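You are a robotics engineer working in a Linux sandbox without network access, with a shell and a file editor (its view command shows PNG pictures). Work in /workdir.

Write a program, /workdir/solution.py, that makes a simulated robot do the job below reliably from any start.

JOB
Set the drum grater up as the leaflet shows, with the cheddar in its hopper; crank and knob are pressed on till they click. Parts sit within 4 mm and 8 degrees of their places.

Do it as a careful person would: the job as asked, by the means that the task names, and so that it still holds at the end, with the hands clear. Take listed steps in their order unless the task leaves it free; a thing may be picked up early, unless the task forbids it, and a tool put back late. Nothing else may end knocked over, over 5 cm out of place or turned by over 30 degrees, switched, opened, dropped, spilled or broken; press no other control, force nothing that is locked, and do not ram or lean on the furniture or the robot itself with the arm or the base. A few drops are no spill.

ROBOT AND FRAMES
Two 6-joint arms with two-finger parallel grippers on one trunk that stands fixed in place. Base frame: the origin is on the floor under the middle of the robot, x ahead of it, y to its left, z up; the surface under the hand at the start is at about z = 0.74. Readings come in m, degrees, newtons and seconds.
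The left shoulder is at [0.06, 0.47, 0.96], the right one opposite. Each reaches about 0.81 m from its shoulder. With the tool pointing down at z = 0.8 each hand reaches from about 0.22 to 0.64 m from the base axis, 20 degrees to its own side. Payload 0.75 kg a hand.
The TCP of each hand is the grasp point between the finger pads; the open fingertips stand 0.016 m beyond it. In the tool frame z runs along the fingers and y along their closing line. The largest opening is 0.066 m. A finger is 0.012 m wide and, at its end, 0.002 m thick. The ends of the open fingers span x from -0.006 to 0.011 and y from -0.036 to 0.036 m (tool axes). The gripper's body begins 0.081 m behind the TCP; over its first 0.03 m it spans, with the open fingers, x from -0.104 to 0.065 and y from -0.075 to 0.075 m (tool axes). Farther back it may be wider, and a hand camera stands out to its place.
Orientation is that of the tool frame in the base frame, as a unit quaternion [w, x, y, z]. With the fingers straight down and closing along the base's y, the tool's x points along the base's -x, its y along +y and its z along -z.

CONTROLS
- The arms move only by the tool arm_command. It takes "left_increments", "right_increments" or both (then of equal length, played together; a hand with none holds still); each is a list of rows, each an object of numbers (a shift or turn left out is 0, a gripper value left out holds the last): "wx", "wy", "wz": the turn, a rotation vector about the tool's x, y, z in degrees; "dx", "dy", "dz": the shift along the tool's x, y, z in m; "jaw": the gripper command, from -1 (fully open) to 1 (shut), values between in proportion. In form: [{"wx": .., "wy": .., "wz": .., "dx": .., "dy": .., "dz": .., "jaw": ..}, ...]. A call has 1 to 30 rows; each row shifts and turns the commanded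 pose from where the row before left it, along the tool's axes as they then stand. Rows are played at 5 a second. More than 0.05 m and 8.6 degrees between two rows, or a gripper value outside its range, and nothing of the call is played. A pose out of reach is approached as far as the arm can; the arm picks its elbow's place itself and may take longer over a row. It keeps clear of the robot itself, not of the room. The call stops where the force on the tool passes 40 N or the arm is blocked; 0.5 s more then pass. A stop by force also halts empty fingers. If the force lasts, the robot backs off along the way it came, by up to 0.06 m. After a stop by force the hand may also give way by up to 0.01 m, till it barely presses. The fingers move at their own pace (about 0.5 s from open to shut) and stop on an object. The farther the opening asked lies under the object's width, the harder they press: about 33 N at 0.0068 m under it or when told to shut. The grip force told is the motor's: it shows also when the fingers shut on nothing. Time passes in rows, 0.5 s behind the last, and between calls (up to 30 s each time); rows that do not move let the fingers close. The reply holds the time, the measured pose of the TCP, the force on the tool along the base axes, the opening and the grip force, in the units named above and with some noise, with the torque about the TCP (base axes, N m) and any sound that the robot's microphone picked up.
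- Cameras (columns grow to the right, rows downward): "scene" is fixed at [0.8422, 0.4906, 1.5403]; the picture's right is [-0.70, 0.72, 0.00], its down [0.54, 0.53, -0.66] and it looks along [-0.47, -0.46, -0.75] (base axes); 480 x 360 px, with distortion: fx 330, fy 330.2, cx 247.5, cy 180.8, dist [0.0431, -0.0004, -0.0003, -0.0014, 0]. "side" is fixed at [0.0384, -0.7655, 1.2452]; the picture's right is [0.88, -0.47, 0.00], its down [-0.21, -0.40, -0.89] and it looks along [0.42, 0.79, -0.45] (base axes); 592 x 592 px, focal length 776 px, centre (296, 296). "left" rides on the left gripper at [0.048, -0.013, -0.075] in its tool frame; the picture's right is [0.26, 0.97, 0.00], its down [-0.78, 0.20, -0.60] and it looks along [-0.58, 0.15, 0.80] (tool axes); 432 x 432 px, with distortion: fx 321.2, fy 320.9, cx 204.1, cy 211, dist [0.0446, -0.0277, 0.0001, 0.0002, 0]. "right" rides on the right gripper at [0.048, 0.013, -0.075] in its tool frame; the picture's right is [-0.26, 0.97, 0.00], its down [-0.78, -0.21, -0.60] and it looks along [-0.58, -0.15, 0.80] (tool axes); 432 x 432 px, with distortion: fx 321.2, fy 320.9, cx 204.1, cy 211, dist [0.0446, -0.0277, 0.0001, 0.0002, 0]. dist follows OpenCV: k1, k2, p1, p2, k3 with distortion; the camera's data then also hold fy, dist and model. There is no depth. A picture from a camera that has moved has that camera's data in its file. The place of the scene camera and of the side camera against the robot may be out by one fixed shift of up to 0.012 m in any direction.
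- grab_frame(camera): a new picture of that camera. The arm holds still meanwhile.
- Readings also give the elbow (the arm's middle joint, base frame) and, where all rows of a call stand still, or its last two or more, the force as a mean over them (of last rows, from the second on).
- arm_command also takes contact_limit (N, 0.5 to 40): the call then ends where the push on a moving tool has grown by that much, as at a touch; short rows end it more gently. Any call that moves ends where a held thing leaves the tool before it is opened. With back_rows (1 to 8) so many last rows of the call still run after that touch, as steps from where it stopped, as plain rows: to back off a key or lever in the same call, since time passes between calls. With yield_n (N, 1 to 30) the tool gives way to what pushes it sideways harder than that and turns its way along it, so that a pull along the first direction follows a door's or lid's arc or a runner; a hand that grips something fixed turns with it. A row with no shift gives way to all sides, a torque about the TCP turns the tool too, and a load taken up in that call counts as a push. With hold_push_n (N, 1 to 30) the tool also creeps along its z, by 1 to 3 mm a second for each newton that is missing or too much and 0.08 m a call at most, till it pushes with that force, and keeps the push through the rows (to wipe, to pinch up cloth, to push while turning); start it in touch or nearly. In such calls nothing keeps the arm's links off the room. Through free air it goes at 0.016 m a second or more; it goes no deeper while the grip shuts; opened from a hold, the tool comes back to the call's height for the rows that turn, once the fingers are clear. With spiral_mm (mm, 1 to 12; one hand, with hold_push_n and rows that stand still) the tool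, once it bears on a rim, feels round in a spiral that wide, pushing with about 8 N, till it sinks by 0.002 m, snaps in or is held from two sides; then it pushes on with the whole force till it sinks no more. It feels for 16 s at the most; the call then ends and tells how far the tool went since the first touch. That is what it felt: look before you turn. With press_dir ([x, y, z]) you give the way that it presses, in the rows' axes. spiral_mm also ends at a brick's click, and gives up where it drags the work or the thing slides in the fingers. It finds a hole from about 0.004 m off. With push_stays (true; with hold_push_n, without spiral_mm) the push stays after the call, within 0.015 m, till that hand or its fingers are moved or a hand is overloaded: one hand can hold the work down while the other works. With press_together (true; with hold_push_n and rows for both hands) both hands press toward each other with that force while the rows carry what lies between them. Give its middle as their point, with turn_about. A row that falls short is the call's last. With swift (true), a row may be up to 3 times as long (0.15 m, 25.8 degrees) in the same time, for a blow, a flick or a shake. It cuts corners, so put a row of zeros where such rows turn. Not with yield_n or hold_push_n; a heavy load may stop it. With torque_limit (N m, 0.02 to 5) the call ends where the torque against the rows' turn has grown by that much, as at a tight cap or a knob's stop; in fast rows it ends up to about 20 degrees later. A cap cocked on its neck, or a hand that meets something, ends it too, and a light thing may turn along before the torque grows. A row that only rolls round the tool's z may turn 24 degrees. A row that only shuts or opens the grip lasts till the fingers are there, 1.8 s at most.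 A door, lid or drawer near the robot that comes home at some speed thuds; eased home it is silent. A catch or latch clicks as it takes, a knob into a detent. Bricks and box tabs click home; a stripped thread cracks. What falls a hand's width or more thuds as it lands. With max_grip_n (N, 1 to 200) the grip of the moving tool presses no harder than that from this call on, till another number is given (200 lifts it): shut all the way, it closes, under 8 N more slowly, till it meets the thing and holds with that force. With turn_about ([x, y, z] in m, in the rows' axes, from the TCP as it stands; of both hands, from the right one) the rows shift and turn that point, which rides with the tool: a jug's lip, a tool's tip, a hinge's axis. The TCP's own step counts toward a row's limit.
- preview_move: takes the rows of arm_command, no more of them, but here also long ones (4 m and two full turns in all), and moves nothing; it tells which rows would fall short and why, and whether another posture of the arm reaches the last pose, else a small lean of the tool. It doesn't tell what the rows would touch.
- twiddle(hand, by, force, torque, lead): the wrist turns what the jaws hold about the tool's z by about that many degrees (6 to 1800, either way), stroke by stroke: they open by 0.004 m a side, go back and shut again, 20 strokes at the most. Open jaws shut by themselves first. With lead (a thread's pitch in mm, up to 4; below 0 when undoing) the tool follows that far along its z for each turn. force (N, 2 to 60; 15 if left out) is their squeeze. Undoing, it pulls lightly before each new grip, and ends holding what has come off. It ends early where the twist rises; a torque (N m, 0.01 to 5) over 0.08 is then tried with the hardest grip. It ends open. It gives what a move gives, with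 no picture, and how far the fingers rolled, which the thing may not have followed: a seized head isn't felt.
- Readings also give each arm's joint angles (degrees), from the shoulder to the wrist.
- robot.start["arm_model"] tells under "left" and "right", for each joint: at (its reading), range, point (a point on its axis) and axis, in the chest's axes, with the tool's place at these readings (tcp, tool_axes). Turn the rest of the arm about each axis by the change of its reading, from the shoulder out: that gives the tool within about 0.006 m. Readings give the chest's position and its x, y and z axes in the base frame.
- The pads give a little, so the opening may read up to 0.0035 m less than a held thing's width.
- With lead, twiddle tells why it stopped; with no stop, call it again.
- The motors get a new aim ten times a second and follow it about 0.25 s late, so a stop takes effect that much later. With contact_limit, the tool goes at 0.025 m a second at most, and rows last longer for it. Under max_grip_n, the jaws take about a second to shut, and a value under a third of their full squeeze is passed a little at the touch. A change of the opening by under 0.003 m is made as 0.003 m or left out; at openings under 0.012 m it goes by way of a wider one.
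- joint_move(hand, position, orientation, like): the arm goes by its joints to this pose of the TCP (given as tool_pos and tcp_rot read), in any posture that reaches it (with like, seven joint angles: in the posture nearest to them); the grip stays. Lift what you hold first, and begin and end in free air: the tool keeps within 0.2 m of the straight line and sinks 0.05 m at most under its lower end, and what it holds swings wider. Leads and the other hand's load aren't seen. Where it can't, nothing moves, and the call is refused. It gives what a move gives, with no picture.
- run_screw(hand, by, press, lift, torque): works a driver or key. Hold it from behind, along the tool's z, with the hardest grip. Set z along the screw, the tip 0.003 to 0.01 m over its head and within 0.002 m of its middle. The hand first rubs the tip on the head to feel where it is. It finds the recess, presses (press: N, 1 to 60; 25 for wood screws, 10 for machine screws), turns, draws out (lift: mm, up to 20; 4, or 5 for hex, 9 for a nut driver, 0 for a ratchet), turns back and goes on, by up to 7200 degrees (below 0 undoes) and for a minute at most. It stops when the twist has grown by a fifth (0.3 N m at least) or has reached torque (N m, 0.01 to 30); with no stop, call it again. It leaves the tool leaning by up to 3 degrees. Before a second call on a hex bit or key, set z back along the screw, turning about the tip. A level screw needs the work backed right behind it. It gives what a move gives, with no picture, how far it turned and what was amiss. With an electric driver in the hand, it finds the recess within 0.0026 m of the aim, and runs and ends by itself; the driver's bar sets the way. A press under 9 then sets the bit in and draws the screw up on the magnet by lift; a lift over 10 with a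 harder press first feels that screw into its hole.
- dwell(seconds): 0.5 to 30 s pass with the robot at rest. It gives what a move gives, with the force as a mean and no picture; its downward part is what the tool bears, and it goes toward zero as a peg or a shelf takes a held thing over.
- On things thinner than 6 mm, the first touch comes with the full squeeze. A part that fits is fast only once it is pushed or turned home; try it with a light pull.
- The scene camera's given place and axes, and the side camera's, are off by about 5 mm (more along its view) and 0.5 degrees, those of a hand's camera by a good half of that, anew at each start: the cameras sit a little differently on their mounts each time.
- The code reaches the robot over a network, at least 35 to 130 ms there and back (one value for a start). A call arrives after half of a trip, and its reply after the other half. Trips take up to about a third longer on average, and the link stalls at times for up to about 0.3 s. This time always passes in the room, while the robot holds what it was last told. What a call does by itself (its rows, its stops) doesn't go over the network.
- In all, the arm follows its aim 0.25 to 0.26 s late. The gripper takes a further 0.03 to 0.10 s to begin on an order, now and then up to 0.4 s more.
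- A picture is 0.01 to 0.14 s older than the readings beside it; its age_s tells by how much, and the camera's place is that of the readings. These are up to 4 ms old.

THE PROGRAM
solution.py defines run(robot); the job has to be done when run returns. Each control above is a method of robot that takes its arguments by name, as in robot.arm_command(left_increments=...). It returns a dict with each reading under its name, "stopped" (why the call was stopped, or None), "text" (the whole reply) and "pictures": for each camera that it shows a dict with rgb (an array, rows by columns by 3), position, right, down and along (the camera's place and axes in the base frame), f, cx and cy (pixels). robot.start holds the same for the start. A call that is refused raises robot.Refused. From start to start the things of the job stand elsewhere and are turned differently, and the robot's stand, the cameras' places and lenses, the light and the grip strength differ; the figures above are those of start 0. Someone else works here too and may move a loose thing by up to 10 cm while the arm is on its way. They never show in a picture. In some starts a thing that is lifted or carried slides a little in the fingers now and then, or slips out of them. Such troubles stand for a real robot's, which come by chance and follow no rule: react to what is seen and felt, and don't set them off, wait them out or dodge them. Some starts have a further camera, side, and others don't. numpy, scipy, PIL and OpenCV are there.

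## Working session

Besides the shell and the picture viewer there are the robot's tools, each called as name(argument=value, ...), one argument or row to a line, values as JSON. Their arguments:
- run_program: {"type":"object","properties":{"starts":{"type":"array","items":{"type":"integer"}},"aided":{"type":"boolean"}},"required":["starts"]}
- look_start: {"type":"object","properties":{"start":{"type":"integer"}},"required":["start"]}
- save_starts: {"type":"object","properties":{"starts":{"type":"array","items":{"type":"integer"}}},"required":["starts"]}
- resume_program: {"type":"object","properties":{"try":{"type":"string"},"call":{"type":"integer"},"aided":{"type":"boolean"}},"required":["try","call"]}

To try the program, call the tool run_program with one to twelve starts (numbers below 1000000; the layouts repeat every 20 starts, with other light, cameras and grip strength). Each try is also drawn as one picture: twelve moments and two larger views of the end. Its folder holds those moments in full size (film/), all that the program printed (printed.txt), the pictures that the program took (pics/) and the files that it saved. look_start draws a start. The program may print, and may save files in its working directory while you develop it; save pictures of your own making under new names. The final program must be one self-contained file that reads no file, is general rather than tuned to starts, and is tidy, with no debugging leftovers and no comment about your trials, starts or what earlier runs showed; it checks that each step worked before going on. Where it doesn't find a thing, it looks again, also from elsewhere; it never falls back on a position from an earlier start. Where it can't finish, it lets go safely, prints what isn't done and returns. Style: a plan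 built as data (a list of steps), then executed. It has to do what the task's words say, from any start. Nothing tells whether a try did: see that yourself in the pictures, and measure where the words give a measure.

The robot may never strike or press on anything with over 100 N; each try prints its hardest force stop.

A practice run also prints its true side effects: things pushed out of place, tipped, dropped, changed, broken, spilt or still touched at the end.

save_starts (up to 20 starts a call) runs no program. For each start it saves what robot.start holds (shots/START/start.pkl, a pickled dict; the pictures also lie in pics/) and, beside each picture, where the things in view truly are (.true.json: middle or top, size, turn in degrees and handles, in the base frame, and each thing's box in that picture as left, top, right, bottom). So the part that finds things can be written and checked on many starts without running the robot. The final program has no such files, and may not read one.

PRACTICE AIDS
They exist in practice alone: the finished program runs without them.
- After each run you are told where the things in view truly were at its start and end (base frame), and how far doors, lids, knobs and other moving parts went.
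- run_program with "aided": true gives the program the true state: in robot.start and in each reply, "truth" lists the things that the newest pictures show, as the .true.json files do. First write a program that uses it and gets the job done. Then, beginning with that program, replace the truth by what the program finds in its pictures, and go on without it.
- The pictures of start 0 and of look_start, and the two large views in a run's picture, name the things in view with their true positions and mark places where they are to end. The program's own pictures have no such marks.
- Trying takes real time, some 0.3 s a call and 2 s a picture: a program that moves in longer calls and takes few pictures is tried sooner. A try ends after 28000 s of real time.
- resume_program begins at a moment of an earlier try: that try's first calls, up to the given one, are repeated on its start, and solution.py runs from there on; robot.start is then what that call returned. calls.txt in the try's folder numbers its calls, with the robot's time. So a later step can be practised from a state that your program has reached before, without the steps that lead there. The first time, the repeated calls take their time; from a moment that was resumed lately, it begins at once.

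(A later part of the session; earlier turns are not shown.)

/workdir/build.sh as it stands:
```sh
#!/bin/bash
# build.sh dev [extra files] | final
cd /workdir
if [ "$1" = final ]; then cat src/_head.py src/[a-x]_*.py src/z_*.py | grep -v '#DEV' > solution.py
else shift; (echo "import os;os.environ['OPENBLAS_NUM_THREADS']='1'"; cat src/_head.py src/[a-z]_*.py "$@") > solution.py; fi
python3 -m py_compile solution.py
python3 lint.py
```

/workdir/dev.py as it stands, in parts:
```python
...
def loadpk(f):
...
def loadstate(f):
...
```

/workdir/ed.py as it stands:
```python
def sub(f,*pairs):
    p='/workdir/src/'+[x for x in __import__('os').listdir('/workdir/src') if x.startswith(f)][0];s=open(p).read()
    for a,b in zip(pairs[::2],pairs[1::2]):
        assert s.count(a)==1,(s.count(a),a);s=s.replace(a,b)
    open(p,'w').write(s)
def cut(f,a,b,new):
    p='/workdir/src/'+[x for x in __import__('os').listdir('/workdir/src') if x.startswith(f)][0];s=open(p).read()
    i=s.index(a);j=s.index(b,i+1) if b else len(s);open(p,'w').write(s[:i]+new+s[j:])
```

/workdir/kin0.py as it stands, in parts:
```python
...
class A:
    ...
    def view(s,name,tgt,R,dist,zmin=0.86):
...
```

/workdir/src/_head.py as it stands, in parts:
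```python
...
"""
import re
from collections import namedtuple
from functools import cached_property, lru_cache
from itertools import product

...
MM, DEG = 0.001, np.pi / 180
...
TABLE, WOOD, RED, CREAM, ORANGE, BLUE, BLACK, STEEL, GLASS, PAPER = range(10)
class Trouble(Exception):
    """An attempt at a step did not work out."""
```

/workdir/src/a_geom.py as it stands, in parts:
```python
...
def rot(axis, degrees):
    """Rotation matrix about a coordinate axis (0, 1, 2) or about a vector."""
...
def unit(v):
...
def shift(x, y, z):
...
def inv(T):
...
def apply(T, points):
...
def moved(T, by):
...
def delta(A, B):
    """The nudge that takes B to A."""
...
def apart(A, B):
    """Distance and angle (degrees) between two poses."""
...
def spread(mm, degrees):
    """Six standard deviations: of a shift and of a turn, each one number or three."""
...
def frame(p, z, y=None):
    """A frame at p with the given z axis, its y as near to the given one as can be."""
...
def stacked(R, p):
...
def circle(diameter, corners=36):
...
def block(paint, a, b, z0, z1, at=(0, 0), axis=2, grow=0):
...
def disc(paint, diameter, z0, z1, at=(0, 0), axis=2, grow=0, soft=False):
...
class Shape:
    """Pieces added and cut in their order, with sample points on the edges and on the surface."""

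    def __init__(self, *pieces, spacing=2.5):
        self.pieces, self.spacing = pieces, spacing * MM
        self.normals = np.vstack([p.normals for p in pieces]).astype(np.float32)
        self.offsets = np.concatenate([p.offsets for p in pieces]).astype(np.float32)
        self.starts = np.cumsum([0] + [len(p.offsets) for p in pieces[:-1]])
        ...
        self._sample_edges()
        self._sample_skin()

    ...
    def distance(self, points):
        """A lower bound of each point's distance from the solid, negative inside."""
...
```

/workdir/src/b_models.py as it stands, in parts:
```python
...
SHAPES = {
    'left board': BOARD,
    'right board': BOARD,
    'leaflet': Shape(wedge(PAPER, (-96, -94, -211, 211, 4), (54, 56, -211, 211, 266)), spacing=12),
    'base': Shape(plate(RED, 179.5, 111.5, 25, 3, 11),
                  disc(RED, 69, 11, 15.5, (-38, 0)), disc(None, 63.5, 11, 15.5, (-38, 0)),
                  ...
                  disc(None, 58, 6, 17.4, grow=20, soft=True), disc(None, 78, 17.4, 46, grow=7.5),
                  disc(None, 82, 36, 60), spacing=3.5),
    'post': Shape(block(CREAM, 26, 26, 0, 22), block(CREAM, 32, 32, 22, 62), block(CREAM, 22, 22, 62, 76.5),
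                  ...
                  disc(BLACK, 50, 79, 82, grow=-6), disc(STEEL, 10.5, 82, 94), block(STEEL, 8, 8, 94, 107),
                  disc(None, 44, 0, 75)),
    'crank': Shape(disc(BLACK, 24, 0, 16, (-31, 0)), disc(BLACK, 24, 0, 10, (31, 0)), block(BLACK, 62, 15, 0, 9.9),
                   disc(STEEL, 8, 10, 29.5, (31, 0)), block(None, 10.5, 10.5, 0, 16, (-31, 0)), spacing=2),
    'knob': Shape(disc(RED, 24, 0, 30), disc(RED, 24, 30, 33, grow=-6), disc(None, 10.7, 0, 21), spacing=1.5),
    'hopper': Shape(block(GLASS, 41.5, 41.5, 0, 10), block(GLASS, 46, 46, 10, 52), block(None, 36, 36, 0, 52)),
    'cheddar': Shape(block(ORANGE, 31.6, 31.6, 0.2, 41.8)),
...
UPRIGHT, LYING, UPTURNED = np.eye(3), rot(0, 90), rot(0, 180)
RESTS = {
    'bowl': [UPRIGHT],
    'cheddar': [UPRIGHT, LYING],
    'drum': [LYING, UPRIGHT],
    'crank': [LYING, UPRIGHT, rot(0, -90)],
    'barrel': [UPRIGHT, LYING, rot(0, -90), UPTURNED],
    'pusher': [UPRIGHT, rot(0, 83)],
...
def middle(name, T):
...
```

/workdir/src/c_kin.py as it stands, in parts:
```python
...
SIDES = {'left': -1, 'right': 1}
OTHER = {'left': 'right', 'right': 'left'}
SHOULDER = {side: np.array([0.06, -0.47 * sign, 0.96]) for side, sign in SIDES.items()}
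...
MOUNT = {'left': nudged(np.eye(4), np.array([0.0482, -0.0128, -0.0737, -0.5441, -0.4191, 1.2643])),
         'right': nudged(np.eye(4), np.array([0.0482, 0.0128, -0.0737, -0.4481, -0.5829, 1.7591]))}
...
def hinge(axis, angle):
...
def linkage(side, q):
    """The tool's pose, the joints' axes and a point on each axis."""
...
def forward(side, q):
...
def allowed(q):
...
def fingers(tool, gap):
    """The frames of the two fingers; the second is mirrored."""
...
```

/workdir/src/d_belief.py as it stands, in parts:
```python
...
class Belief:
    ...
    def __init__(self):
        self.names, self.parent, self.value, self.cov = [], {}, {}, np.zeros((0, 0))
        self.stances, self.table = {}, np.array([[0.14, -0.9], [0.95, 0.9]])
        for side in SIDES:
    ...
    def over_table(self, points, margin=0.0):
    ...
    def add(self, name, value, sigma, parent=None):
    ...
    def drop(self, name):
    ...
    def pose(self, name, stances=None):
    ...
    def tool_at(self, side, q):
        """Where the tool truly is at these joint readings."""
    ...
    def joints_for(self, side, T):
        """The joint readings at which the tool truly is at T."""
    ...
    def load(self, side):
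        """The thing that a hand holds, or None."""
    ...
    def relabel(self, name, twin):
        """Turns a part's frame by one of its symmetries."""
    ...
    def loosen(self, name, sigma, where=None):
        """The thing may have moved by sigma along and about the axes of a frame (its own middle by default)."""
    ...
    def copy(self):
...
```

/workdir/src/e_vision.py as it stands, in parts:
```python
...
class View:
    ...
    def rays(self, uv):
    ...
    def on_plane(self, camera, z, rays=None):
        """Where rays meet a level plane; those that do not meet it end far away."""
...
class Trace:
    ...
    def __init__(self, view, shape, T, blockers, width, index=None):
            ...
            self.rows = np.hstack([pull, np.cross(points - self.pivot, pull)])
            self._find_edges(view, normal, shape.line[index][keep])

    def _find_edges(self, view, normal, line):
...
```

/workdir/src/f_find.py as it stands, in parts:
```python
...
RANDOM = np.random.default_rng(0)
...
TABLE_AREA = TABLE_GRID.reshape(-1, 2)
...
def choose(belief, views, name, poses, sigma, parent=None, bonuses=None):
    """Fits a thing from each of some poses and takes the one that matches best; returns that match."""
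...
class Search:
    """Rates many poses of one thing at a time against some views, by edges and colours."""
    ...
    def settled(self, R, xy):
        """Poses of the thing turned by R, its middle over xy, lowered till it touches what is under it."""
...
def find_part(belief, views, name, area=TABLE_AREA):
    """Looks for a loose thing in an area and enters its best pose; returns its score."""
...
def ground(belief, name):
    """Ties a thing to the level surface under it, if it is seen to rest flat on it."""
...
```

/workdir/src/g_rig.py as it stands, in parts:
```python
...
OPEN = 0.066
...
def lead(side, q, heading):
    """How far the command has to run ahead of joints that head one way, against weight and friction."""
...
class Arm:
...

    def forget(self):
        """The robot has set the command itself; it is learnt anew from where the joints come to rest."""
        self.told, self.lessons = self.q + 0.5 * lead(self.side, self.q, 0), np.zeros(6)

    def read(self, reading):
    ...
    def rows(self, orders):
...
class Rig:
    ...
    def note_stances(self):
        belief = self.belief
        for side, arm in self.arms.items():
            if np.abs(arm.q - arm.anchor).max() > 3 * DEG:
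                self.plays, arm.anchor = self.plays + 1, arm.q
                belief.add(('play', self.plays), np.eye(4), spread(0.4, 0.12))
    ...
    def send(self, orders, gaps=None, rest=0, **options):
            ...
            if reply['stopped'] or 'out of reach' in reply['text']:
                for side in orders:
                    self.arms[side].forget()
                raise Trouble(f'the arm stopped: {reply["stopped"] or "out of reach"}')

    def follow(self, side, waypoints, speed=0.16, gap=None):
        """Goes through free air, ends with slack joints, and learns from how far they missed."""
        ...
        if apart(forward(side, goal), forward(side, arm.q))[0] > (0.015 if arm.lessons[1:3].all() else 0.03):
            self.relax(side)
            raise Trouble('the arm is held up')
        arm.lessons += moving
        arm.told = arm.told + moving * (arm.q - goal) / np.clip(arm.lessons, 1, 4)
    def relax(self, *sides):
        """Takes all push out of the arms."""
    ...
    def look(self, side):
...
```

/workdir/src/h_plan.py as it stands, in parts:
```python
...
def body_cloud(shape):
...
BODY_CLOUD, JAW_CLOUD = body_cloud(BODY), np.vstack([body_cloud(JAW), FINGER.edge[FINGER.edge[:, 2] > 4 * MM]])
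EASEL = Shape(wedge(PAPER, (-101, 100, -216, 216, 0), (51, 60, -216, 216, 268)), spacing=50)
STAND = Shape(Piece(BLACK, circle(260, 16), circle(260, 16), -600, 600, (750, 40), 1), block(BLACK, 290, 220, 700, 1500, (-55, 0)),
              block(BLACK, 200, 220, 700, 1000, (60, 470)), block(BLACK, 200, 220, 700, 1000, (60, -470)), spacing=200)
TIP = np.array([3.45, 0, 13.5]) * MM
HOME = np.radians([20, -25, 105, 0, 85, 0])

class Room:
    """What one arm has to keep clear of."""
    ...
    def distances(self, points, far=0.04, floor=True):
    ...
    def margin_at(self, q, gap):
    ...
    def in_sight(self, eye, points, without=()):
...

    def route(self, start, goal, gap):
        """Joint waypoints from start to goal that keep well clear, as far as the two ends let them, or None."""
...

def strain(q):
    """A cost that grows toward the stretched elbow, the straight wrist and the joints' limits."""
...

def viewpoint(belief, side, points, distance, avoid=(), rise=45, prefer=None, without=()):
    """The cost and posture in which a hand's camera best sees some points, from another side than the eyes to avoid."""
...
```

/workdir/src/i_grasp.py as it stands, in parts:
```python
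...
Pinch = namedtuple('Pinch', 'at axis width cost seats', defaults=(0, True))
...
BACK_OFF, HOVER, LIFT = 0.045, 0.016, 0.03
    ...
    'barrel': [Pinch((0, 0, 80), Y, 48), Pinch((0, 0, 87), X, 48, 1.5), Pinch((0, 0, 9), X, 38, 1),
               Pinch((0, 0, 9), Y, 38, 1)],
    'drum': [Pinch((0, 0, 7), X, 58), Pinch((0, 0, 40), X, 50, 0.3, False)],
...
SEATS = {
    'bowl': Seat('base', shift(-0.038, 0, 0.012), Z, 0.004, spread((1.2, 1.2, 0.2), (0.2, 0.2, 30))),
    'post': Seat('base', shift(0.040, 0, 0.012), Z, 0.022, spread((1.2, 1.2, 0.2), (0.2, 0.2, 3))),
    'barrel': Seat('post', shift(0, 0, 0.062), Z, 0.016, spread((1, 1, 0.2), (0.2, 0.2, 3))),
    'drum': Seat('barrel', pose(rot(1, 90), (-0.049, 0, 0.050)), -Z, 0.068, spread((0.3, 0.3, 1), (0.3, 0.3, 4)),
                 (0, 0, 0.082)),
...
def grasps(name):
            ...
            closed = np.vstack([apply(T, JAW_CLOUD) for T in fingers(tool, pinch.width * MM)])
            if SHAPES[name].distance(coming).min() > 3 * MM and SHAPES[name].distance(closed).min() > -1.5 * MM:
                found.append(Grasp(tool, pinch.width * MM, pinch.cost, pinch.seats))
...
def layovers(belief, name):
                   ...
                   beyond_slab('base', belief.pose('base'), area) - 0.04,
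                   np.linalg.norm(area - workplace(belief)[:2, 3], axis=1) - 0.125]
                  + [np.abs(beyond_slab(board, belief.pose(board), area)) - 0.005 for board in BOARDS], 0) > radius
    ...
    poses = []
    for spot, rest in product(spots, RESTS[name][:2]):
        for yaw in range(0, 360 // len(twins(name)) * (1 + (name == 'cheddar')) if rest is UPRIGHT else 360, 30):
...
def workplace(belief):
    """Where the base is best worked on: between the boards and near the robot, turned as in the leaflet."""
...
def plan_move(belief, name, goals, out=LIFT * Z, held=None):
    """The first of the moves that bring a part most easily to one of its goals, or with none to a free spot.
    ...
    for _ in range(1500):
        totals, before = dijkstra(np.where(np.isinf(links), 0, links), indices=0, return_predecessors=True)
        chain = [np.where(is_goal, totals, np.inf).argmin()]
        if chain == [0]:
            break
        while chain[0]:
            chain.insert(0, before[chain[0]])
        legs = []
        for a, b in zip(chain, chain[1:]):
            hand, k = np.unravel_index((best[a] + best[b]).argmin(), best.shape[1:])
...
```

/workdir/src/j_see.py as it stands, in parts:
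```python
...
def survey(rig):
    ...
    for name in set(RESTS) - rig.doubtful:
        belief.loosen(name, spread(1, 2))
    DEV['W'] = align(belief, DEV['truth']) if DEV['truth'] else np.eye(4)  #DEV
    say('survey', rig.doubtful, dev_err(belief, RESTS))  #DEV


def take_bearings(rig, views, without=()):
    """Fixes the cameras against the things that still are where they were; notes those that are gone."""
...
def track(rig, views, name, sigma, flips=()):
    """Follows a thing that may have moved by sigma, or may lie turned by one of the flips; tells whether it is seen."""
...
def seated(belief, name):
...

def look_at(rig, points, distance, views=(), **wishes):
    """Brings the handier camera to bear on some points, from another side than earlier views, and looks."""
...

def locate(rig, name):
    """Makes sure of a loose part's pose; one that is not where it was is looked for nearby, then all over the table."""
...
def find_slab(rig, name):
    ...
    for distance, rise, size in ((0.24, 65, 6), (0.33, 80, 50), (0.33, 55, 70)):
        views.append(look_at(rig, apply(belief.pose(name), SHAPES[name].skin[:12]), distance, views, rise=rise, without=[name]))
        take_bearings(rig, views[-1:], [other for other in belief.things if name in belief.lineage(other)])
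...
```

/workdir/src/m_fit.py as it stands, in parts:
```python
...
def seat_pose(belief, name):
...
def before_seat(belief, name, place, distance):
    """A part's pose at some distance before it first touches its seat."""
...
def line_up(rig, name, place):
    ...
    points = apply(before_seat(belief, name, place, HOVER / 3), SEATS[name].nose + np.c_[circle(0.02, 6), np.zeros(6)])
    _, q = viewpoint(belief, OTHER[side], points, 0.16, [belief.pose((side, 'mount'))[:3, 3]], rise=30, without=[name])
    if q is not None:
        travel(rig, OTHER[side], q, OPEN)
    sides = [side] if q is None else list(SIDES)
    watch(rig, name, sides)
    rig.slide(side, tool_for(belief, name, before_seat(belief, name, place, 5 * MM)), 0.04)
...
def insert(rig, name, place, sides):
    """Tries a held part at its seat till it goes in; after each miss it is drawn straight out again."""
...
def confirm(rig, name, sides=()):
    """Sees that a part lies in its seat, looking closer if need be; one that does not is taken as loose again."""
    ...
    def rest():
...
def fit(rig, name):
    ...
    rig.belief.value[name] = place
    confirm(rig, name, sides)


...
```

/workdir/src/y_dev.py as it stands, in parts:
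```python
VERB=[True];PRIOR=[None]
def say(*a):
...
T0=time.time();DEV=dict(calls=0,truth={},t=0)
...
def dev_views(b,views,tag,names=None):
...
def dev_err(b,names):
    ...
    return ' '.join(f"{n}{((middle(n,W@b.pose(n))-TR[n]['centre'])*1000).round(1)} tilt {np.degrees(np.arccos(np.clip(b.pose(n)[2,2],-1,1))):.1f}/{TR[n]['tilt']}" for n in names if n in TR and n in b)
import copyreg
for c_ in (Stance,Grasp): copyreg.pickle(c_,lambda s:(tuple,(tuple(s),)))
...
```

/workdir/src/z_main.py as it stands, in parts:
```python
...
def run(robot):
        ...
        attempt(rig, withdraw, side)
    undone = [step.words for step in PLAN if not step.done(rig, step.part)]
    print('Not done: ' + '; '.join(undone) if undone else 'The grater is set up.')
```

```bash
cd /workdir && cp -r src old/src_024 && cat > e1.py <<'E'
from ed import *
sub('_head',"import re\n","import heapq\nimport re\n","from itertools import product","from itertools import islice, product")
sub('a_',"def __init__(self, *pieces, spacing=2.5):\n        self.pieces, self.spacing = pieces, spacing * MM",
 "def __init__(self, *pieces, spacing=2.5, lathed=False):\n        self.pieces, self.spacing, self.lathed = pieces, spacing * MM, lathed")
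sub('b_',"disc(None, 82, 36, 60), spacing=3.5)","disc(None, 82, 36, 60), spacing=3.5, lathed=True)",
 "disc(None, 44, 0, 75)),","disc(None, 44, 0, 75), lathed=True),\n    'shaft': Shape(block(STEEL, 8, 8, 94, 107), spacing=1),",
 "disc(RED, 24, 30, 33, grow=-6), disc(None, 10.7, 0, 21), spacing=1.5)","disc(RED, 24, 30, 33, grow=-6), disc(None, 10.7, 0, 21),\n                  spacing=1.5, lathed=True)")
sub('e_',"            self._find_edges(view, normal","            self.rows[:, 3:] -= shape.lathed * np.outer(self.rows[:, 3:] @ T[:3, 2], T[:3, 2])\n            self._find_edges(view, normal")
sub('g_','''    def forget(self):
        """The robot has set the command itself; it is learnt anew from where the joints come to rest."""
        self.told, self.lessons = self.q + 0.5 * lead(self.side, self.q, 0), np.zeros(6)
''','''    def forget(self, sagged=0.5):
        """The robot has set the command itself; it is learnt anew from where the joints come to rest."""
        self.told, self.lessons = self.q + sagged * lead(self.side, self.q, 0), np.zeros(6)
''','''                for side in orders:
                    self.arms[side].forget()
''','''                for side, arm in self.arms.items():
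                    arm.forget(0.5 if side in orders else 1)
''','''            self.relax(side)
            raise Trouble('the arm is held up')''','''            self.relax(side)
            arm.forget(1)
            raise Trouble('the arm is held up')''')
cut('h_','    def route(self','def strain','''    def route(self, start, goal, gap, berth=0.025):
        """Joint waypoints from start to goal that keep a wide berth, as far as the two ends let them, or None."""
        ends = [(self.belief.tool_at(self.side, q), self.margin_at(q, gap)) for q in (start, goal)]

        def free(q):
            tool = self.belief.tool_at(self.side, q)
            wanted = min(margin - 2 * MM + 8 * berth * max(apart(tool, T)[0] - 0.01, 0) for T, margin in ends)
            return self.margin_at(q, gap) > min(wanted, berth)

        @lru_cache(None)
        def passable(a, b):
            count = int(np.abs(stops[a] - stops[b]) @ (0.6, 0.6, 0.4, 0.2, 0.2, 0.1) / 0.02) + 2
            return all(map(free, RANDOM.permutation(np.linspace(stops[a], stops[b], count))))

        stops = [start, goal, HOME]
        if passable(0, 1):
            return [goal]
        for height in np.repeat((0.03, 0.06, 0.1, 0.15, 0.22), 6):
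            for T, _ in ends:
                away = np.r_[RANDOM.normal(size=2) / 3, RANDOM.uniform(0.2, 1.2)] - T[:3, 2] * RANDOM.uniform()
                stops.append(self.belief.joints_for(self.side, moved(T, away * height)))
            for share in (0, 0.5, 1):
                stops.append(start + (goal - start) * share + (RANDOM.normal(size=6) - (0, 2, 0, 0, 0, 0)) * height)
        stops = np.array(stops[:2] + [q for q in stops[2:] if allowed(q) and free(q)])
        lengths = np.linalg.norm((stops - stops[:, None]) * (2, 2, 1.5, 1, 1, 0.7), axis=2) + 0.1
        if len(self.load):
            places = np.array([forward(self.side, q)[:3, 3] for q in stops])
            lengths += 10 * np.maximum(places[:, 2] - 0.9, 0) + 2 * ~self.belief.over_table(places, 0.08)
        for _ in range(250):
            chain = cheapest(lengths, [1])
            blocked = next((leg for leg in zip(chain, chain[1:]) if not passable(*leg)), None)
            if not blocked:
                return list(stops[chain[1:]]) or None
            lengths[blocked] = np.inf
            lengths[:, list(blocked)] += 0.05
        return None


def cheapest(links, goals):
    """The cheapest chain of links from the first node to one of the goals; empty if there is none."""
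    totals, before = dijkstra(np.where(np.isinf(links), 0, links), indices=0, return_predecessors=True)
    chain = [goal for goal in [min(goals, key=totals.__getitem__)] if totals[goal] < np.inf]
    while chain and chain[0]:
        chain.insert(0, before[chain[0]])
    return chain


''')
cut('h_','def viewpoint',None,'''def viewpoints(belief, side, points, distance, avoid=(), rise=45, prefer=None, without=()):
    """Postures, the best first, in which a hand's camera sees some points from another side than the eyes to avoid."""
    room, centre = Room(belief, side, [name for name in without if name in SIDES]), points.mean(0)
    here, gap, _ = belief.stances[side]
    sight = frame(MOUNT[side][:3, 3], MOUNT[side][:3, :3] @ (0, -0.2, 1), Y)
    reach, height, bearing, roll = np.mgrid[1:1.8:0.35, 10:90:15, 0:360:15, -40:41:40].reshape(4, -1)
    R = Rotation.from_euler('ZYZ', np.c_[bearing, 90 + height, roll], degrees=True).as_matrix()
    ways = -R[:, :, 2]
    eyes = centre + ways * distance * reach[:, None]
    q = belief.joints_for(side, stacked(R, eyes) @ inv(sight))
    costs = (strain(q) + (reach - 1) + ((height - rise) / 45) ** 2 + 0.2 * np.abs(np.nan_to_num(q) - here).max(1)
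             + sum(4 * np.maximum(np.abs(ways @ unit(eye - centre)) - 0.4, 0) ** 2 for eye in avoid)
             + (0 if prefer is None else 3 * (1 - (ways @ np.transpose(prefer)).max(1)))
             + 2 * np.linalg.norm(eyes - SHOULDER[side], axis=1))
    checked = set()
    while costs[k := costs.argmin()] < np.inf:
        if k in checked:
            yield costs[k], side, q[k]
            costs[ways @ ways[k] > 0.8] = np.inf
        elif room.margin_at(q[k], gap if len(room.load) else OPEN) > 0.028:
            costs[k] += 4 * (1 - room.in_sight(eyes[k], points, without).mean())
            checked.add(k)
        else:
            costs[k] = np.inf


def find_way(rig, side, q, width):
    """A clear way to a posture, or None; an idle other arm that is in the way goes home first."""
    belief, other = rig.belief, OTHER[side]
    room = Room(belief, side)
    crowded = room.margin_at(q, width) < min(Room(belief, side, [other]).margin_at(q, width), 0.025)
    path = None if crowded else room.route(rig.arms[side].q, q, width)
    if not path and not belief.load(other) and np.abs(rig.arms[other].q - HOME).max() > 0.1:
        for berth in (0.025, 0.012):
            if way_home := Room(belief, other).route(rig.arms[other].q, HOME, rig.arms[other].gap, berth):
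                rig.follow(other, way_home)
                return find_way(rig, side, q, width)
    return path or (None if crowded else room.route(rig.arms[side].q, q, width, 0.012))


def travel(rig, side, q, gap=None):
    path = not np.isnan(q).any() and find_way(rig, side, q, max(rig.arms[side].gap, gap or 0))
    if not path:
        raise Trouble('no clear way was found')
    rig.follow(side, path, gap=gap)


def aim(rig, sides, *target, **wishes):
    """Brings the handiest of some hands' cameras to bear on a target; returns that hand, or None."""
    options = heapq.merge(*(viewpoints(rig.belief, side, *target, **wishes) for side in sides), key=lambda o: o[0])
    for _, side, q in islice(options, 4):
        if path := find_way(rig, side, q, OPEN):
            rig.follow(side, path, gap=OPEN)
            return side
    return None


''')
sub('i_','''        totals, before = dijkstra(np.where(np.isinf(links), 0, links), indices=0, return_predecessors=True)
        chain = [np.where(is_goal, totals, np.inf).argmin()]
        if chain == [0]:
            break
        while chain[0]:
            chain.insert(0, before[chain[0]])
        legs = []
''','''        chain, legs = cheapest(links, np.flatnonzero(is_goal)), []
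        if not chain:
            break
''')
cut('j_','def look_at','def locate','''def look_at(rig, points, distance, views=(), without=(), **wishes):
    """Looks at some points with an empty hand, from another side than earlier views."""
    eyes = [rig.belief.pose(view.camera, view.stances)[:3, 3] for view in views]
    sides = [side for side in SIDES if not rig.belief.load(side)]
    side = aim(rig, sides, points, distance, eyes, without=(*without, *(sides if len(sides) == 2 else ())), **wishes)
    if not side:
        raise Trouble('there is no place to look from')
    return rig.look(side)


def sight_shaft(rig):
    """The drum's turn about its axis shows only at the square end of its shaft."""
    belief, T = rig.belief, rig.belief.pose('drum')
    views = [look_at(rig, apply(T, SHAPES['shaft'].corners[4:] + MM * Z), 0.11, rise=20, prefer=[T[:3, 2]])]
    take_bearings(rig, views)
    T, trial = belief.pose('drum'), belief.copy()
    trial.drop('drum')
    choose(trial, views, 'shaft', [T @ pose(rot(2, angle)) for angle in range(-40, 50, 10)], spread(0.5, (0.3, 0.3, 6)))
    belief.relabel('drum', pose(hinge(2, delta(inv(T) @ trial.pose('shaft'), np.eye(4))[5])))
    dev_views(belief, views, 'shaft')  #DEV
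    say(' shaft', DEV['calls'], dev_roll(belief))  #DEV


def examine(rig, name):
    """Looks closely from two sides at the place where a part is believed to be; tells whether it is there."""
    belief, views = rig.belief, []
    T = belief.pose(name)
    for rise in (35, 50):
        views.append(look_at(rig, apply(T, SHAPES[name].skin[:12]), 0.12 + SHAPES[name].radius, views, [name],
                             rise=rise, prefer=[T[:3, 2], -T[:3, 2]] if name == 'knob' and not views else None))
    take_bearings(rig, views, [name])
    flips = {'bowl': [], 'cheddar': [], 'barrel': [rot(2, 180)],
             'hopper': [UPTURNED] + [rot(axis, angle) for axis in (0, 1) for angle in (90, -90)]}.get(name, [UPTURNED])
    seen = track(rig, views, name, spread(3, 6), flips)
    if not seen and not seated(belief, name):
        near = np.linalg.norm(TABLE_AREA - middle(name, T)[:2], axis=1) < 0.05
        seen = find_part(belief, views, name, TABLE_AREA[near]) > 0.4 and track(rig, views, name, spread(3, 6), flips)
    if seen:
        ground(belief, name)
    dev_views(belief, views, 'examine_' + name)  #DEV
    say(' examine', DEV['calls'], name, seen, dev_err(belief, [name]))  #DEV
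    if seen and name == 'drum' and not seated(belief, 'crank'):
        sight_shaft(rig)
    return seen


''')
sub('j_',"SHAPES[name].skin[:12]), distance, views, rise=rise, without=[name]))","SHAPES[name].skin[:12]), distance, views, [name], rise=rise))")
sub('m_','''    _, q = viewpoint(belief, OTHER[side], points, 0.16, [belief.pose((side, 'mount'))[:3, 3]], rise=30, without=[name])
    if q is not None:
        travel(rig, OTHER[side], q, OPEN)
    sides = [side] if q is None else list(SIDES)
''','''    helper = aim(rig, [OTHER[side]], points, 0.16, [belief.pose((side, 'mount'))[:3, 3]], rise=30, without=[name])
    sides = list(SIDES) if helper else [side]
''',"    confirm(rig, name, sides)\n","    confirm(rig, name, () if name == 'drum' else sides)\n")
sub('y_',"import copyreg",'''def dev_roll(b):
    T=b.pose('drum');t=DEV['truth'].get('drum');mine=(np.degrees(np.arctan2(T[2,0],T[2,1]))+45)%90-45
    if not t: return round(mine,1)
    h=np.diff(t['foot_top_z'])[0]-0.107*abs(np.cos(np.radians(t['tilt'])));return round(mine,1),round(np.degrees(np.arcsin(np.clip((h/.056)**2-1,0,1)))/2)
def dev_score(rig):
    if not DEV['truth']: return
    rig.robot.grab_frame(camera='scene');TR=DEV['truth'];nom={'base':np.eye(4)};out=[]
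    B=pose(rot(2,TR['base']['yaw']),(*TR['base']['centre'][:2],.74));B=min((B,B@pose(rot(2,180))),key=lambda B:apart(B,rig.belief.pose('base'))[1])
    for n,s in SEATS.items():
        nom[n]=nom[s.on]@s.pose;d=(apply(inv(B),TR[n]['centre'])-middle(n,nom[n]))*1000
        out.append(f"{n} {d[0]:.0f},{d[1]:.0f},{d[2]:.0f}"+(f" y{(TR[n]['yaw']-TR['base']['yaw']+45)%90-45:.0f}" if n in('post','barrel','hopper','cheddar','pusher') else '')+(f" t{TR[n]['tilt']}" if (TR[n]['tilt']+1)%90>2 else ''))
    say('SCORE base',TR['base']['yaw'],' | '.join(out),'roll',dev_roll(rig.belief),rig.clicked)
import copyreg''')
sub('z_',"    undone = [","    dev_score(rig)  #DEV\n    undone = [")
E
python3 e1.py && ./build.sh dev && cat > t25.py <<'E'
from dev import *
b=loadstate('runs/024_start3/state_103.pk')
name='post';place=SEATS[name].pose;side='right'
points = apply(before_seat(b, name, place, HOVER / 3), SEATS[name].nose + np.c_[circle(0.02, 6), np.zeros(6)])
r=Room(b,'left')
for c,_,q in islice(viewpoints(b, OTHER[side], points, 0.16, [b.pose((side, 'mount'))[:3, 3]], rise=30, without=[name]),4):
    t=time.time();p=r.route(b.stances['left'].q,q,OPEN);print(c,b.tool_at('left',q)[:3,3],p and len(p),time.time()-t)
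b=loadstate('runs/024_start3/state_321.pk');r=Room(b,'right')
for i in range(4):
    t=time.time();p=r.route(b.stances['right'].q,HOME,OPEN);print(p and len(p),time.time()-t)
for c,_,q in islice(viewpoints(b, 'right', apply(b.pose('hopper'),SHAPES['hopper'].skin[:12]), 0.16, rise=35, without=['hopper']),4):
    t=time.time();p=r.route(b.stances['right'].q,q,OPEN);print(c,b.tool_at('right',q)[:3,3],p and len(p),time.time()-t)
for f in ('024_start9/state_139','024_start9/state_166'):
  b=loadstate(f'runs/{f}.pk');T=b.pose('drum')
  for h in SIDES:
    for c,_,q in islice(viewpoints(b,h,apply(T, SHAPES['shaft'].corners[4:] + MM * Z), 0.11, rise=20, prefer=[T[:3, 2]],without=SIDES),1):
        print(h,c,apply(inv(T),(b.tool_at(h,q)@MOUNT[h])[:3,3])*1000-[0,0,107])
E
python3 t25.py
```

```text
2.2544452872689402 [ 0.3  -0.    0.91] 2 0.5967469215393066
2.9696723646850263 [0.43 0.03 0.91] 1 0.11011672019958496
3 1.1935124397277832
None 1.2933099269866943
3 1.5780601501464844
3 1.5722007751464844
1.3821641424628708 [ 0.47 -0.36  0.87] 3 0.9503896236419678
1.5146229309953356 [ 0.55 -0.39  0.84] None 1.1483409404754639
1.570103467324158 [ 0.5  -0.45  0.83] None 0.5563509464263916
2.160001879705116 [ 0.52 -0.53  0.84] None 0.7308568954467773
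left 2.395842248460787 [-48.59  52.94 130.96]
right 2.5548537643120195 [-61.19  66.66 164.65]
right 1.8810740787751061 [-23.93   0.08 147.56]
```

```bash
cd /workdir && cat > t25.py <<'E'
from dev import *
b=loadstate('runs/024_start3/state_321.pk');r=Room(b,'right');T=b.pose('right')
for d in [(0,0,0),(0,0,.02),(0,0,.05),(0,0,.1),(0,-.03,0),(0,-.03,.03),(0.03,-.03,0)]:
    U=moved(T,d);q=b.joints_for('right',U)
    jaws = np.vstack([apply(T, JAW_CLOUD) for T in fingers(U, OPEN)])
    print(d,np.degrees(q),r.distances(jaws).min(),r.distances(apply(U, BODY_CLOUD)).min()-.006, r.distances(np.linspace(*linkage('right', q)[2][2:4], 10), 0.09).min() - 0.05)
E
python3 t25.py
```

```text
(0, 0, 0) [ 71.62  27.69 121.5  -80.02  53.79 143.25] 0.007980935275554657 0.034 0.018295940756797788
(0, 0, 0.02) [ 71.63  24.32 121.61 -77.89  54.3  139.41] 0.004629442933946848 0.034 0.017213952541351316
(0, 0, 0.05) [ 71.66  19.53 121.28 -74.66  55.35 133.46] 0.002928774803876877 0.034 0.021586325764656064
(0, 0, 0.1) [ 71.71  12.38 119.42 -69.46  57.85 123.38] 0.012878865003585815 0.034 0.020834204554557798
(0, -0.03, 0) [ 69.92  24.85 127.9  -83.85  52.59 147.44] 0.013878419995307922 0.034 0.026170504093170163
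(0, -0.03, 0.03) [ 69.94  19.41 127.98 -80.15  53.15 140.96] 0.012200437486171722 0.034 0.028574314713478086
(0.03, -0.03, 0) [ 65.    25.95 125.34 -87.04  50.32 145.51] -0.0013634562492370605 0.01437377655506134 0.039999999999999994
```

```bash
cd /workdir && cat > e1.py <<'E'
from ed import *
sub('h_','''                away = np.r_[RANDOM.normal(size=2) / 3, RANDOM.uniform(0.2, 1.2)] - T[:3, 2] * RANDOM.uniform()
                stops.append(self.belief.joints_for(self.side, moved(T, away * height)))
''','''                for away in (Z - T[:3, 2] * RANDOM.uniform(), -T[:3, 2]):
                    stops.append(self.belief.joints_for(self.side, moved(T, RANDOM.normal(away, 0.25) * height)))
''')
E
python3 e1.py; cat > t25.py <<'E'
from dev import *
b=loadstate('runs/024_start3/state_321.pk');r=Room(b,'right')
for c,_,q in islice(viewpoints(b, 'right', apply(b.pose('hopper'),SHAPES['hopper'].skin[:12]), 0.16, rise=35, without=['hopper']),4):
  for berth in (.025,.025,.012):
    t=time.time();p=r.route(b.stances['right'].q,q,OPEN,berth);print(berth,p and len(p),round(time.time()-t,1),end=' | ')
  print()
E
python3 t25.py
```

```text
0.025 None 1.3 | 0.025 None 1.1 | 0.012 None 1.3 | 
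0.025 None 1.2 | 0.025 None 1.2 | 0.012 3 0.9 | 
0.025 4 1.3 | 0.025 None 1.4 | 0.012 3 0.9 | 
0.025 None 1.0 | 0.025 None 0.5 | 0.012 3 1.2 | 
```

```bash
cd /workdir && cat > t25.py <<'E'
from dev import *
b=loadstate('runs/024_start3/state_321.pk');r=Room(b,'right');T=b.pose('right')
for s in (0,.01,.02,.04,.06,.1):
    U=T@shift(0,0,-s);q=b.joints_for('right',U)
    jaws = np.vstack([apply(T, JAW_CLOUD) for T in fingers(U, OPEN)])
    print(s,np.degrees(q),r.distances(jaws).min(),r.distances(apply(U, BODY_CLOUD)).min()-.006, r.distances(np.linspace(*linkage('right', q)[2][2:4], 10), 0.09) - 0.05,linkage('right', q)[2][2:4].ravel())
E
python3 t25.py; cp start0/pics/000_scene.png v/a.png
```

```text
0 [ 71.62  27.69 121.5  -80.02  53.79 143.25] 0.007980935275554657 0.034 [0.04 0.04 0.04 0.04 0.04 0.04 0.03 0.02 0.02 0.03] [ 0.12 -0.29  1.2   0.17 -0.14  0.94]
0.01 [ 72.99  26.59 121.96 -78.51  54.6  142.64] 0.008303957059979439 0.031023454904556276 [0.04 0.04 0.04 0.04 0.04 0.04 0.03 0.01 0.02 0.02] [ 0.11 -0.29  1.2   0.16 -0.14  0.95]
0.02 [ 74.38  25.52 122.36 -77.    55.44 142.01] 0.010134711861610413 0.02262910181283951 [0.04 0.04 0.04 0.04 0.04 0.04 0.03 0.01 0.01 0.01] [ 0.11 -0.29  1.21  0.15 -0.14  0.95]
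0.04 [ 77.19  23.44 122.96 -73.98  57.26 140.71] 0.018950145691633224 0.007093002140522003 [ 0.04  0.04  0.04  0.04  0.04  0.04  0.03  0.01 -0.   -0.  ] [ 0.1  -0.3   1.21  0.14 -0.14  0.96]
0.06 [ 80.03  21.48 123.29 -71.01  59.27 139.4 ] 0.030129365622997284 -0.008443097531795502 [ 0.04  0.04  0.04  0.04  0.04  0.04  0.03  0.01 -0.   -0.02] [ 0.09 -0.31  1.22  0.12 -0.14  0.97]
0.1 [ 85.78  17.94 123.15 -65.34  63.79 136.87] 0.04 -0.02011335915327072 [ 0.04  0.04  0.04  0.04  0.04  0.04  0.04  0.02 -0.01 -0.03] [ 0.07 -0.32  1.23  0.08 -0.13  0.99]
```

View /workdir/runs/024_start3/film.png

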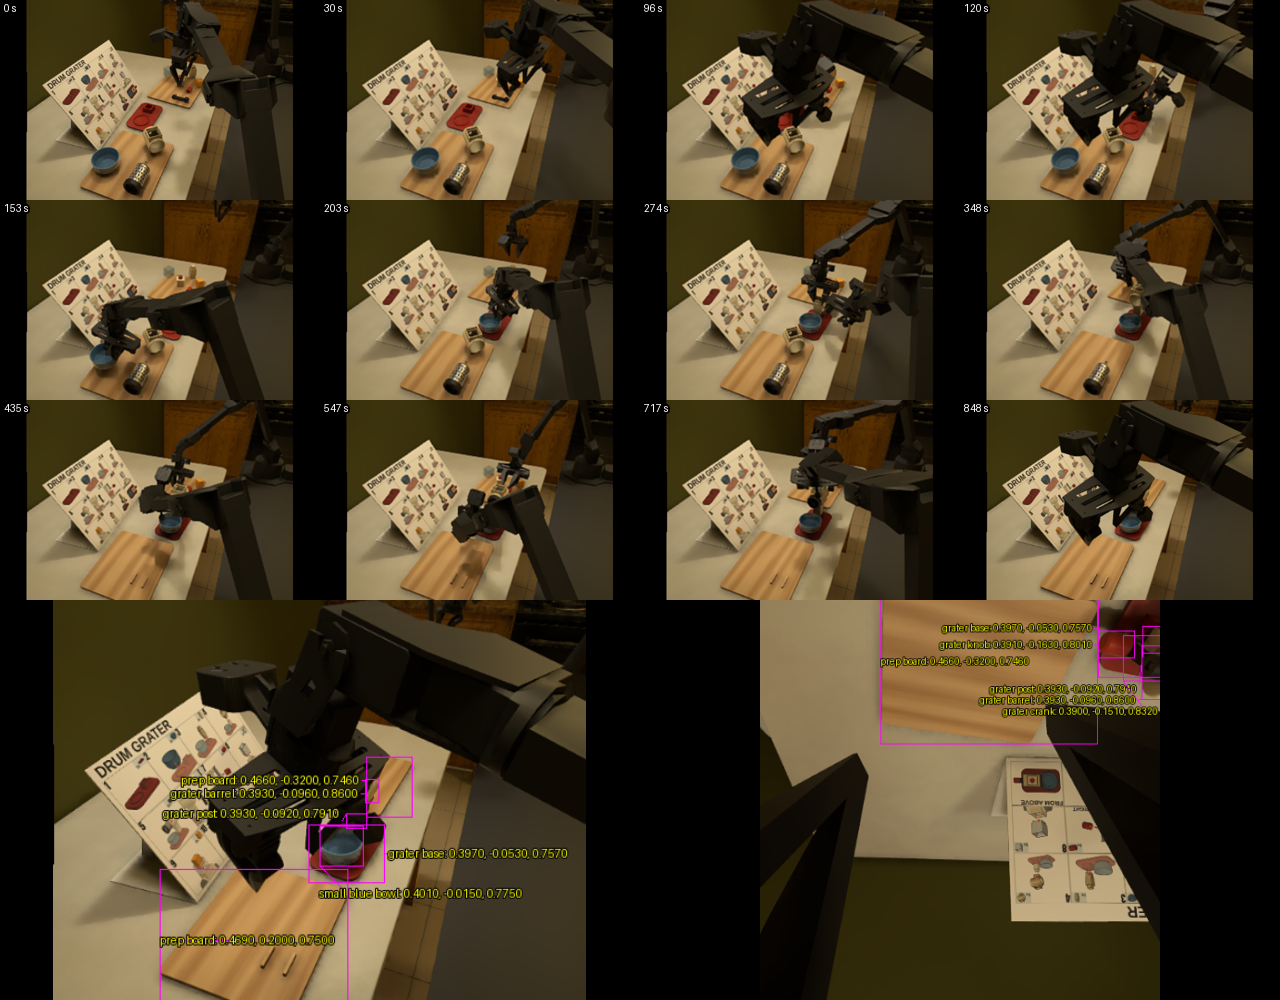

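```bash
cd /workdir && cat > t25.py <<'E'
from dev import *
b,V,TR=loadpk('runs/024_start4/240_examine_barrel.pk');v=V[0];C=b.pose(v.camera,v.stances)
for px in ((195,115),(158,103),(243,108),(300,268),(100,245),(640,303),(100,372),(640,405)):
    uv=432-np.array([px])/1.5
    print(px,[v.on_plane(C,z,v.rays(uv))[0] for z in (.74,.78,.80,.82,.83)])
print(C[:3,3])
v=V[1];C=b.pose(v.camera,v.stances)
for px in ((985-648,125),(1290-648,465),(1100-648,255)):
    uv=432-np.array([px])/1.5
    print(px,[v.on_plane(C,z,v.rays(uv))[0] for z in (.74,.78,.80,.82,.83)])
E
python3 t25.py
```

```text
(195, 115) [array([-0.83, -0.09,  0.74]), array([-0.55, -0.05,  0.78]), array([-0.41, -0.03,  0.8 ]), array([-0.27, -0.01,  0.82]), array([-0.2 , -0.  ,  0.83])]
(158, 103) [array([-0.91, -0.18,  0.74]), array([-0.61, -0.12,  0.78]), array([-0.46, -0.09,  0.8 ]), array([-0.31, -0.06,  0.82]), array([-0.23, -0.05,  0.83])]
(243, 108) [array([-1.11, -0.  ,  0.74]), array([-0.76,  0.01,  0.78]), array([-0.59,  0.02,  0.8 ]), array([-0.42,  0.03,  0.82]), array([-0.33,  0.04,  0.83])]
(300, 268) [array([-0.04,  0.11,  0.74]), array([0.06, 0.1 , 0.78]), array([0.1, 0.1, 0.8]), array([0.15, 0.09, 0.82]), array([0.18, 0.09, 0.83])]
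(100, 245) [array([-0.04, -0.05,  0.74]), array([ 0.06, -0.02,  0.78]), array([ 0.11, -0.01,  0.8 ]), array([0.15, 0.01, 0.82]), array([0.18, 0.01, 0.83])]
(640, 303) [array([-0.06,  0.48,  0.74]), array([0.04, 0.38, 0.78]), array([0.09, 0.34, 0.8 ]), array([0.14, 0.29, 0.82]), array([0.17, 0.26, 0.83])]
(100, 372) [array([ 0.14, -0.  ,  0.74]), array([0.19, 0.01, 0.78]), array([0.22, 0.02, 0.8 ]), array([0.25, 0.03, 0.82]), array([0.26, 0.04, 0.83])]
(640, 405) [array([0.13, 0.34, 0.74]), array([0.18, 0.28, 0.78]), array([0.21, 0.25, 0.8 ]), array([0.24, 0.22, 0.82]), array([0.25, 0.2 , 0.83])]
[0.37 0.07 0.91]
(337, 125) [array([ 0.08, -1.33,  0.74]), array([ 0.12, -0.96,  0.78]), array([ 0.15, -0.78,  0.8 ]), array([ 0.17, -0.6 ,  0.82]), array([ 0.18, -0.51,  0.83])]
(642, 465) [array([0.04, 0.06, 0.74]), array([0.1 , 0.1 , 0.78]), array([0.12, 0.12, 0.8 ]), array([0.15, 0.14, 0.82]), array([0.16, 0.15, 0.83])]
(452, 255) [array([ 0.05, -0.27,  0.74]), array([ 0.1 , -0.15,  0.78]), array([ 0.13, -0.09,  0.8 ]), array([ 0.15, -0.03,  0.82]), array([ 0.17, -0.  ,  0.83])]
```

```bash
cd /workdir && cat > e1.py <<'E'
from ed import *
sub('h_',"block(BLACK, 290, 220, 700, 1500, (-55, 0))","block(BLACK, 400, 220, 700, 1500, (-180, 0))","HOME = np.radians([20, -25, 105, 0, 85, 0])","HOME = np.radians([5, -28, 110, 0, 88, 0])")
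sub('b_',"'barrel': [UPRIGHT, LYING, rot(0, -90), UPTURNED],","'barrel': [UPRIGHT, rot(1, 90), rot(1, -90), UPTURNED, LYING, rot(0, -90)],")
sub('d_',"self.stances, self.table = {}, np.array([[0.14, -0.9], [0.95, 0.9]])","self.stances, self.table, self.cradle = {}, np.array([[0.14, -0.9], [0.95, 0.9]]), np.zeros(2)")
sub('j_',"        belief.loosen(name, spread(1, 2))\n","        belief.loosen(name, spread(1, 2))\n    if 'drum' in belief:\n        belief.cradle = middle('drum', belief.pose('drum'))[:2]\n")
sub('i_',"               Pinch((0, 0, 9), Y, 38, 1)],","               Pinch((0, 0, 9), Y, 38, 1), Pinch((4, 0, 50), Y, 60, 2)],",
"SHAPES[name].distance(coming).min() > 3 * MM","SHAPES[name].distance(coming).min() > 2.5 * MM",
"                   np.linalg.norm(area - workplace","                   np.linalg.norm(area - belief.cradle, axis=1) - 0.04,\n                   np.linalg.norm(area - workplace",
"RESTS[name][:2]","RESTS[name]")
E
python3 e1.py; cat > t26.py <<'E'
from dev import *
VERB[0]=0;rng=np.random.default_rng(int(sys.argv[1]));N=int(sys.argv[2])
got=[]
def say(*a): got.append(a)
for name in sys.argv[3:]:
  res=[];T0=time.process_time()
  for i in range(N):
    s=rng.choice([0,2,3,4,5,6,7,8,9,10,11,13,14,15,16,17,18,19])
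    b=pickle.load(open(f'sv/{s}/belief.pkl','rb'));b.value['base']=workplace(b);b.cradle=middle('drum',b.pose('drum'))[:2]
    for n,seat in SEATS.items():
        if n==name: break
        b.parent[n]=seat.on;b.value[n]=seat.pose
    room=Room(b,'left',(name,'right'))
    while True:
        k=rng.integers(len(RESTS[name]));xy=b.pose('base')[:2,3]+rng.normal(size=2)*[.08,.12]+[0,.06 if name in('barrel','drum','bowl') else -.1]
        T=Search(b,[],name).settled((rot(2,rng.uniform(0,360))@RESTS[name][k])[None],xy[None])[0]
        if b.over_table(xy,.01) and room.distances(apply(moved(T,.002*Z),body_cloud(SHAPES[name]))).min()>0.0005: break
    b.value[name]=T;goal = seat_pose(b, name) @ shift(*seat.out * seat.left)
    try: m=plan_move(b,name,[goal],goal[:3, :3] @ seat.out * (seat.depth - seat.left + HOVER));res.append(len(got[-1][2])-1)
    except Trouble as e: res.append(0);print('  fail',name,'start',s,'rest',k,'xy',xy,'in base',apply(inv(b.pose('base')),[*xy,0])[:2]*1000,'axis',T[:3,2],T[:3,0])
  print(name,res,round((time.process_time()-T0)/N,1),flush=True)
E
(python3 t26.py 1 24 barrel post drum bowl > /tmp/a.txt &  python3 t26.py 1 24 crank knob hopper cheddar pusher > /tmp/b.txt; wait); cat /tmp/a.txt /tmp/b.txt
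```

```text
  fail crank start 9 rest 1 xy [ 0.45 -0.09] in base [60.35 65.73] axis [0. 0. 1.] [ 0.95 -0.32  0.  ]Traceback (most recent call last):
  File "/workdir/t26.py", line 19, in <module>
    try: m=plan_move(b,name,[goal],goal[:3, :3] @ seat.out * (seat.depth - seat.left + HOVER));res.append(len(got[-1][2])-1)
                                                                                                              ~~~^^^^
IndexError: list index out of range
Traceback (most recent call last):
  File "/workdir/t26.py", line 19, in <module>
    try: m=plan_move(b,name,[goal],goal[:3, :3] @ seat.out * (seat.depth - seat.left + HOVER));res.append(len(got[-1][2])-1)
                                                                                                              ~~~^^^^
IndexError: list index out of range
```

```bash
cd /workdir && sed -i 's/^def say(\*a): got.append(a)/import dev;dev.say=lambda *a: got.append(a)/' t26.py; (python3 t26.py 1 24 barrel post drum bowl > /tmp/a.txt &  python3 t26.py 1 24 crank knob hopper cheddar pusher > /tmp/b.txt; wait); cat /tmp/a.txt /tmp/b.txt
```

```text
  fail barrel start 15 rest 5 xy [0.53 0.07] in base [-46.64 140.27] axis [-0.44  0.9   0.  ] [0.9  0.44 0.  ]
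barrel [2, 1, 1, 3, 3, 1, 1, 1, 2, 3, 2, 2, 3, 0, 1, 2, 3, 3, 2, 1, 3, 2, 2, 1] 0.3
  fail post start 6 rest 1 xy [ 0.5  -0.08] in base [109.72 111.37] axis [ 0.29 -0.96  0.  ] [0.96 0.29 0.  ]
  fail post start 16 rest 1 xy [ 0.47 -0.12] in base [188.32  80.45] axis [-0.74  0.67  0.  ] [-0.67 -0.74  0.  ]
post [1, 1, 2, 1, 1, 1, 1, 1, 2, 2, 1, 1, 0, 2, 2, 2, 1, 1, 0, 2, 2, 1, 2, 2] 0.1
  fail drum start 3 rest 1 xy [ 0.45 -0.15] in base [104.76  59.4 ] axis [0. 0. 1.] [-0.97 -0.26  0.  ]
  fail drum start 13 rest 1 xy [ 0.45 -0.01] in base [83.5  61.35] axis [0. 0. 1.] [0.95 0.31 0.  ]
  fail drum start 19 rest 0 xy [0.49 0.07] in base [  0.65 118.3 ] axis [ 0.61 -0.79  0.  ] [0.79 0.61 0.  ]
  fail drum start 2 rest 0 xy [ 0.5  -0.09] in base [117.75 111.79] axis [-0.21 -0.98  0.  ] [ 0.98 -0.21  0.  ]
drum [2, 0, 2, 0, 2, 2, 0, 2, 2, 2, 2, 2, 2, 2, 2, 2, 2, 2, 2, 0, 2, 2, 2, 2] 0.4
bowl [1, 1, 1, 1, 1, 1, 1, 1, 1, 1, 1, 1, 1, 1, 1, 1, 1, 1, 1, 1, 1, 1, 1, 1] 0.0
  fail crank start 9 rest 1 xy [ 0.45 -0.09] in base [60.35 65.73] axis [0. 0. 1.] [ 0.95 -0.32  0.  ]
  fail crank start 19 rest 2 xy [ 0.39 -0.  ] in base [73.92 17.09] axis [-0.67  0.75  0.  ] [0.75 0.67 0.  ]
  fail crank start 5 rest 1 xy [0.36 0.17] in base [-145.13  -30.21] axis [0. 0. 1.] [ 0.87 -0.5   0.  ]
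  fail crank start 3 rest 0 xy [ 0.46 -0.07] in base [18.43 70.7 ] axis [ 0.86 -0.51  0.  ] [0.51 0.86 0.  ]
  fail crank start 14 rest 0 xy [0.27 0.05] in base [  29.32 -100.06] axis [0.92 0.39 0.  ] [-0.39  0.92  0.  ]
  fail crank start 18 rest 0 xy [0.29 0.09] in base [ -0.   -92.74] axis [0.96 0.28 0.  ] [-0.28  0.96  0.  ]
crank [0, 3, 2, 3, 0, 0, 2, 3, 3, 3, 2, 2, 0, 1, 3, 2, 2, 1, 0, 3, 3, 2, 2, 0] 0.5
  fail knob start 16 rest 0 xy [ 0.39 -0.07] in base [135.17   4.54] axis [-0.98  0.2   0.  ] [-0.2  -0.98  0.  ]
  fail knob start 7 rest 0 xy [0.3  0.05] in base [ 88.51 -90.1 ] axis [1.   0.09 0.  ] [-0.09  1.    0.  ]
knob [2, 2, 2, 2, 2, 2, 1, 1, 2, 2, 2, 1, 1, 1, 2, 0, 1, 1, 2, 0, 2, 1, 1, 3] 1.5
  fail hopper start 7 rest 2 xy [0.44 0.03] in base [103.67  50.99] axis [ 0. -0. -1.] [0.33 0.94 0.  ]
hopper [1, 1, 2, 1, 2, 1, 2, 1, 1, 2, 1, 1, 2, 0, 1, 2, 1, 1, 1, 2, 1, 1, 1, 1] 0.2
  fail cheddar start 19 rest 1 xy [ 0.36 -0.04] in base [111.6  -14.79] axis [-0.08 -1.    0.  ] [ 1.   -0.08  0.  ]
  fail cheddar start 9 rest 1 xy [ 0.37 -0.12] in base [ 93.11 -11.15] axis [-0.21  0.98  0.  ] [-0.98 -0.21  0.  ]
  fail cheddar start 4 rest 1 xy [ 0.43 -0.07] in base [94.13 46.9 ] axis [-0.98  0.21  0.  ] [-0.21 -0.98  0.  ]
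  fail cheddar start 11 rest 1 xy [ 0.46 -0.03] in base [57.06 69.48] axis [ 0.83 -0.55  0.  ] [0.55 0.83 0.  ]
  fail cheddar start 7 rest 1 xy [0.44 0.06] in base [80.33 49.89] axis [ 0.12 -0.99  0.  ] [0.99 0.12 0.  ]
cheddar [0, 1, 1, 1, 2, 1, 1, 0, 1, 1, 0, 1, 0, 1, 1, 1, 1, 1, 2, 0, 1, 1, 1, 1] 0.8
  fail pusher start 17 rest 1 xy [ 0.47 -0.06] in base [97.58 79.29] axis [ 0.98 -0.15  0.12] [0.15 0.99 0.  ]
  fail pusher start 7 rest 1 xy [0.53 0.06] in base [ 78.44 143.09] axis [0.77 0.63 0.12] [-0.64  0.77  0.  ]
  fail pusher start 11 rest 1 xy [0.54 0.01] in base [ 17.78 150.58] axis [-0.51 -0.85  0.12] [ 0.86 -0.51  0.  ]
pusher [1, 1, 1, 1, 1, 1, 0, 1, 2, 1, 1, 1, 1, 0, 0, 1, 1, 1, 1, 1, 1, 1, 1, 1] 0.1
```

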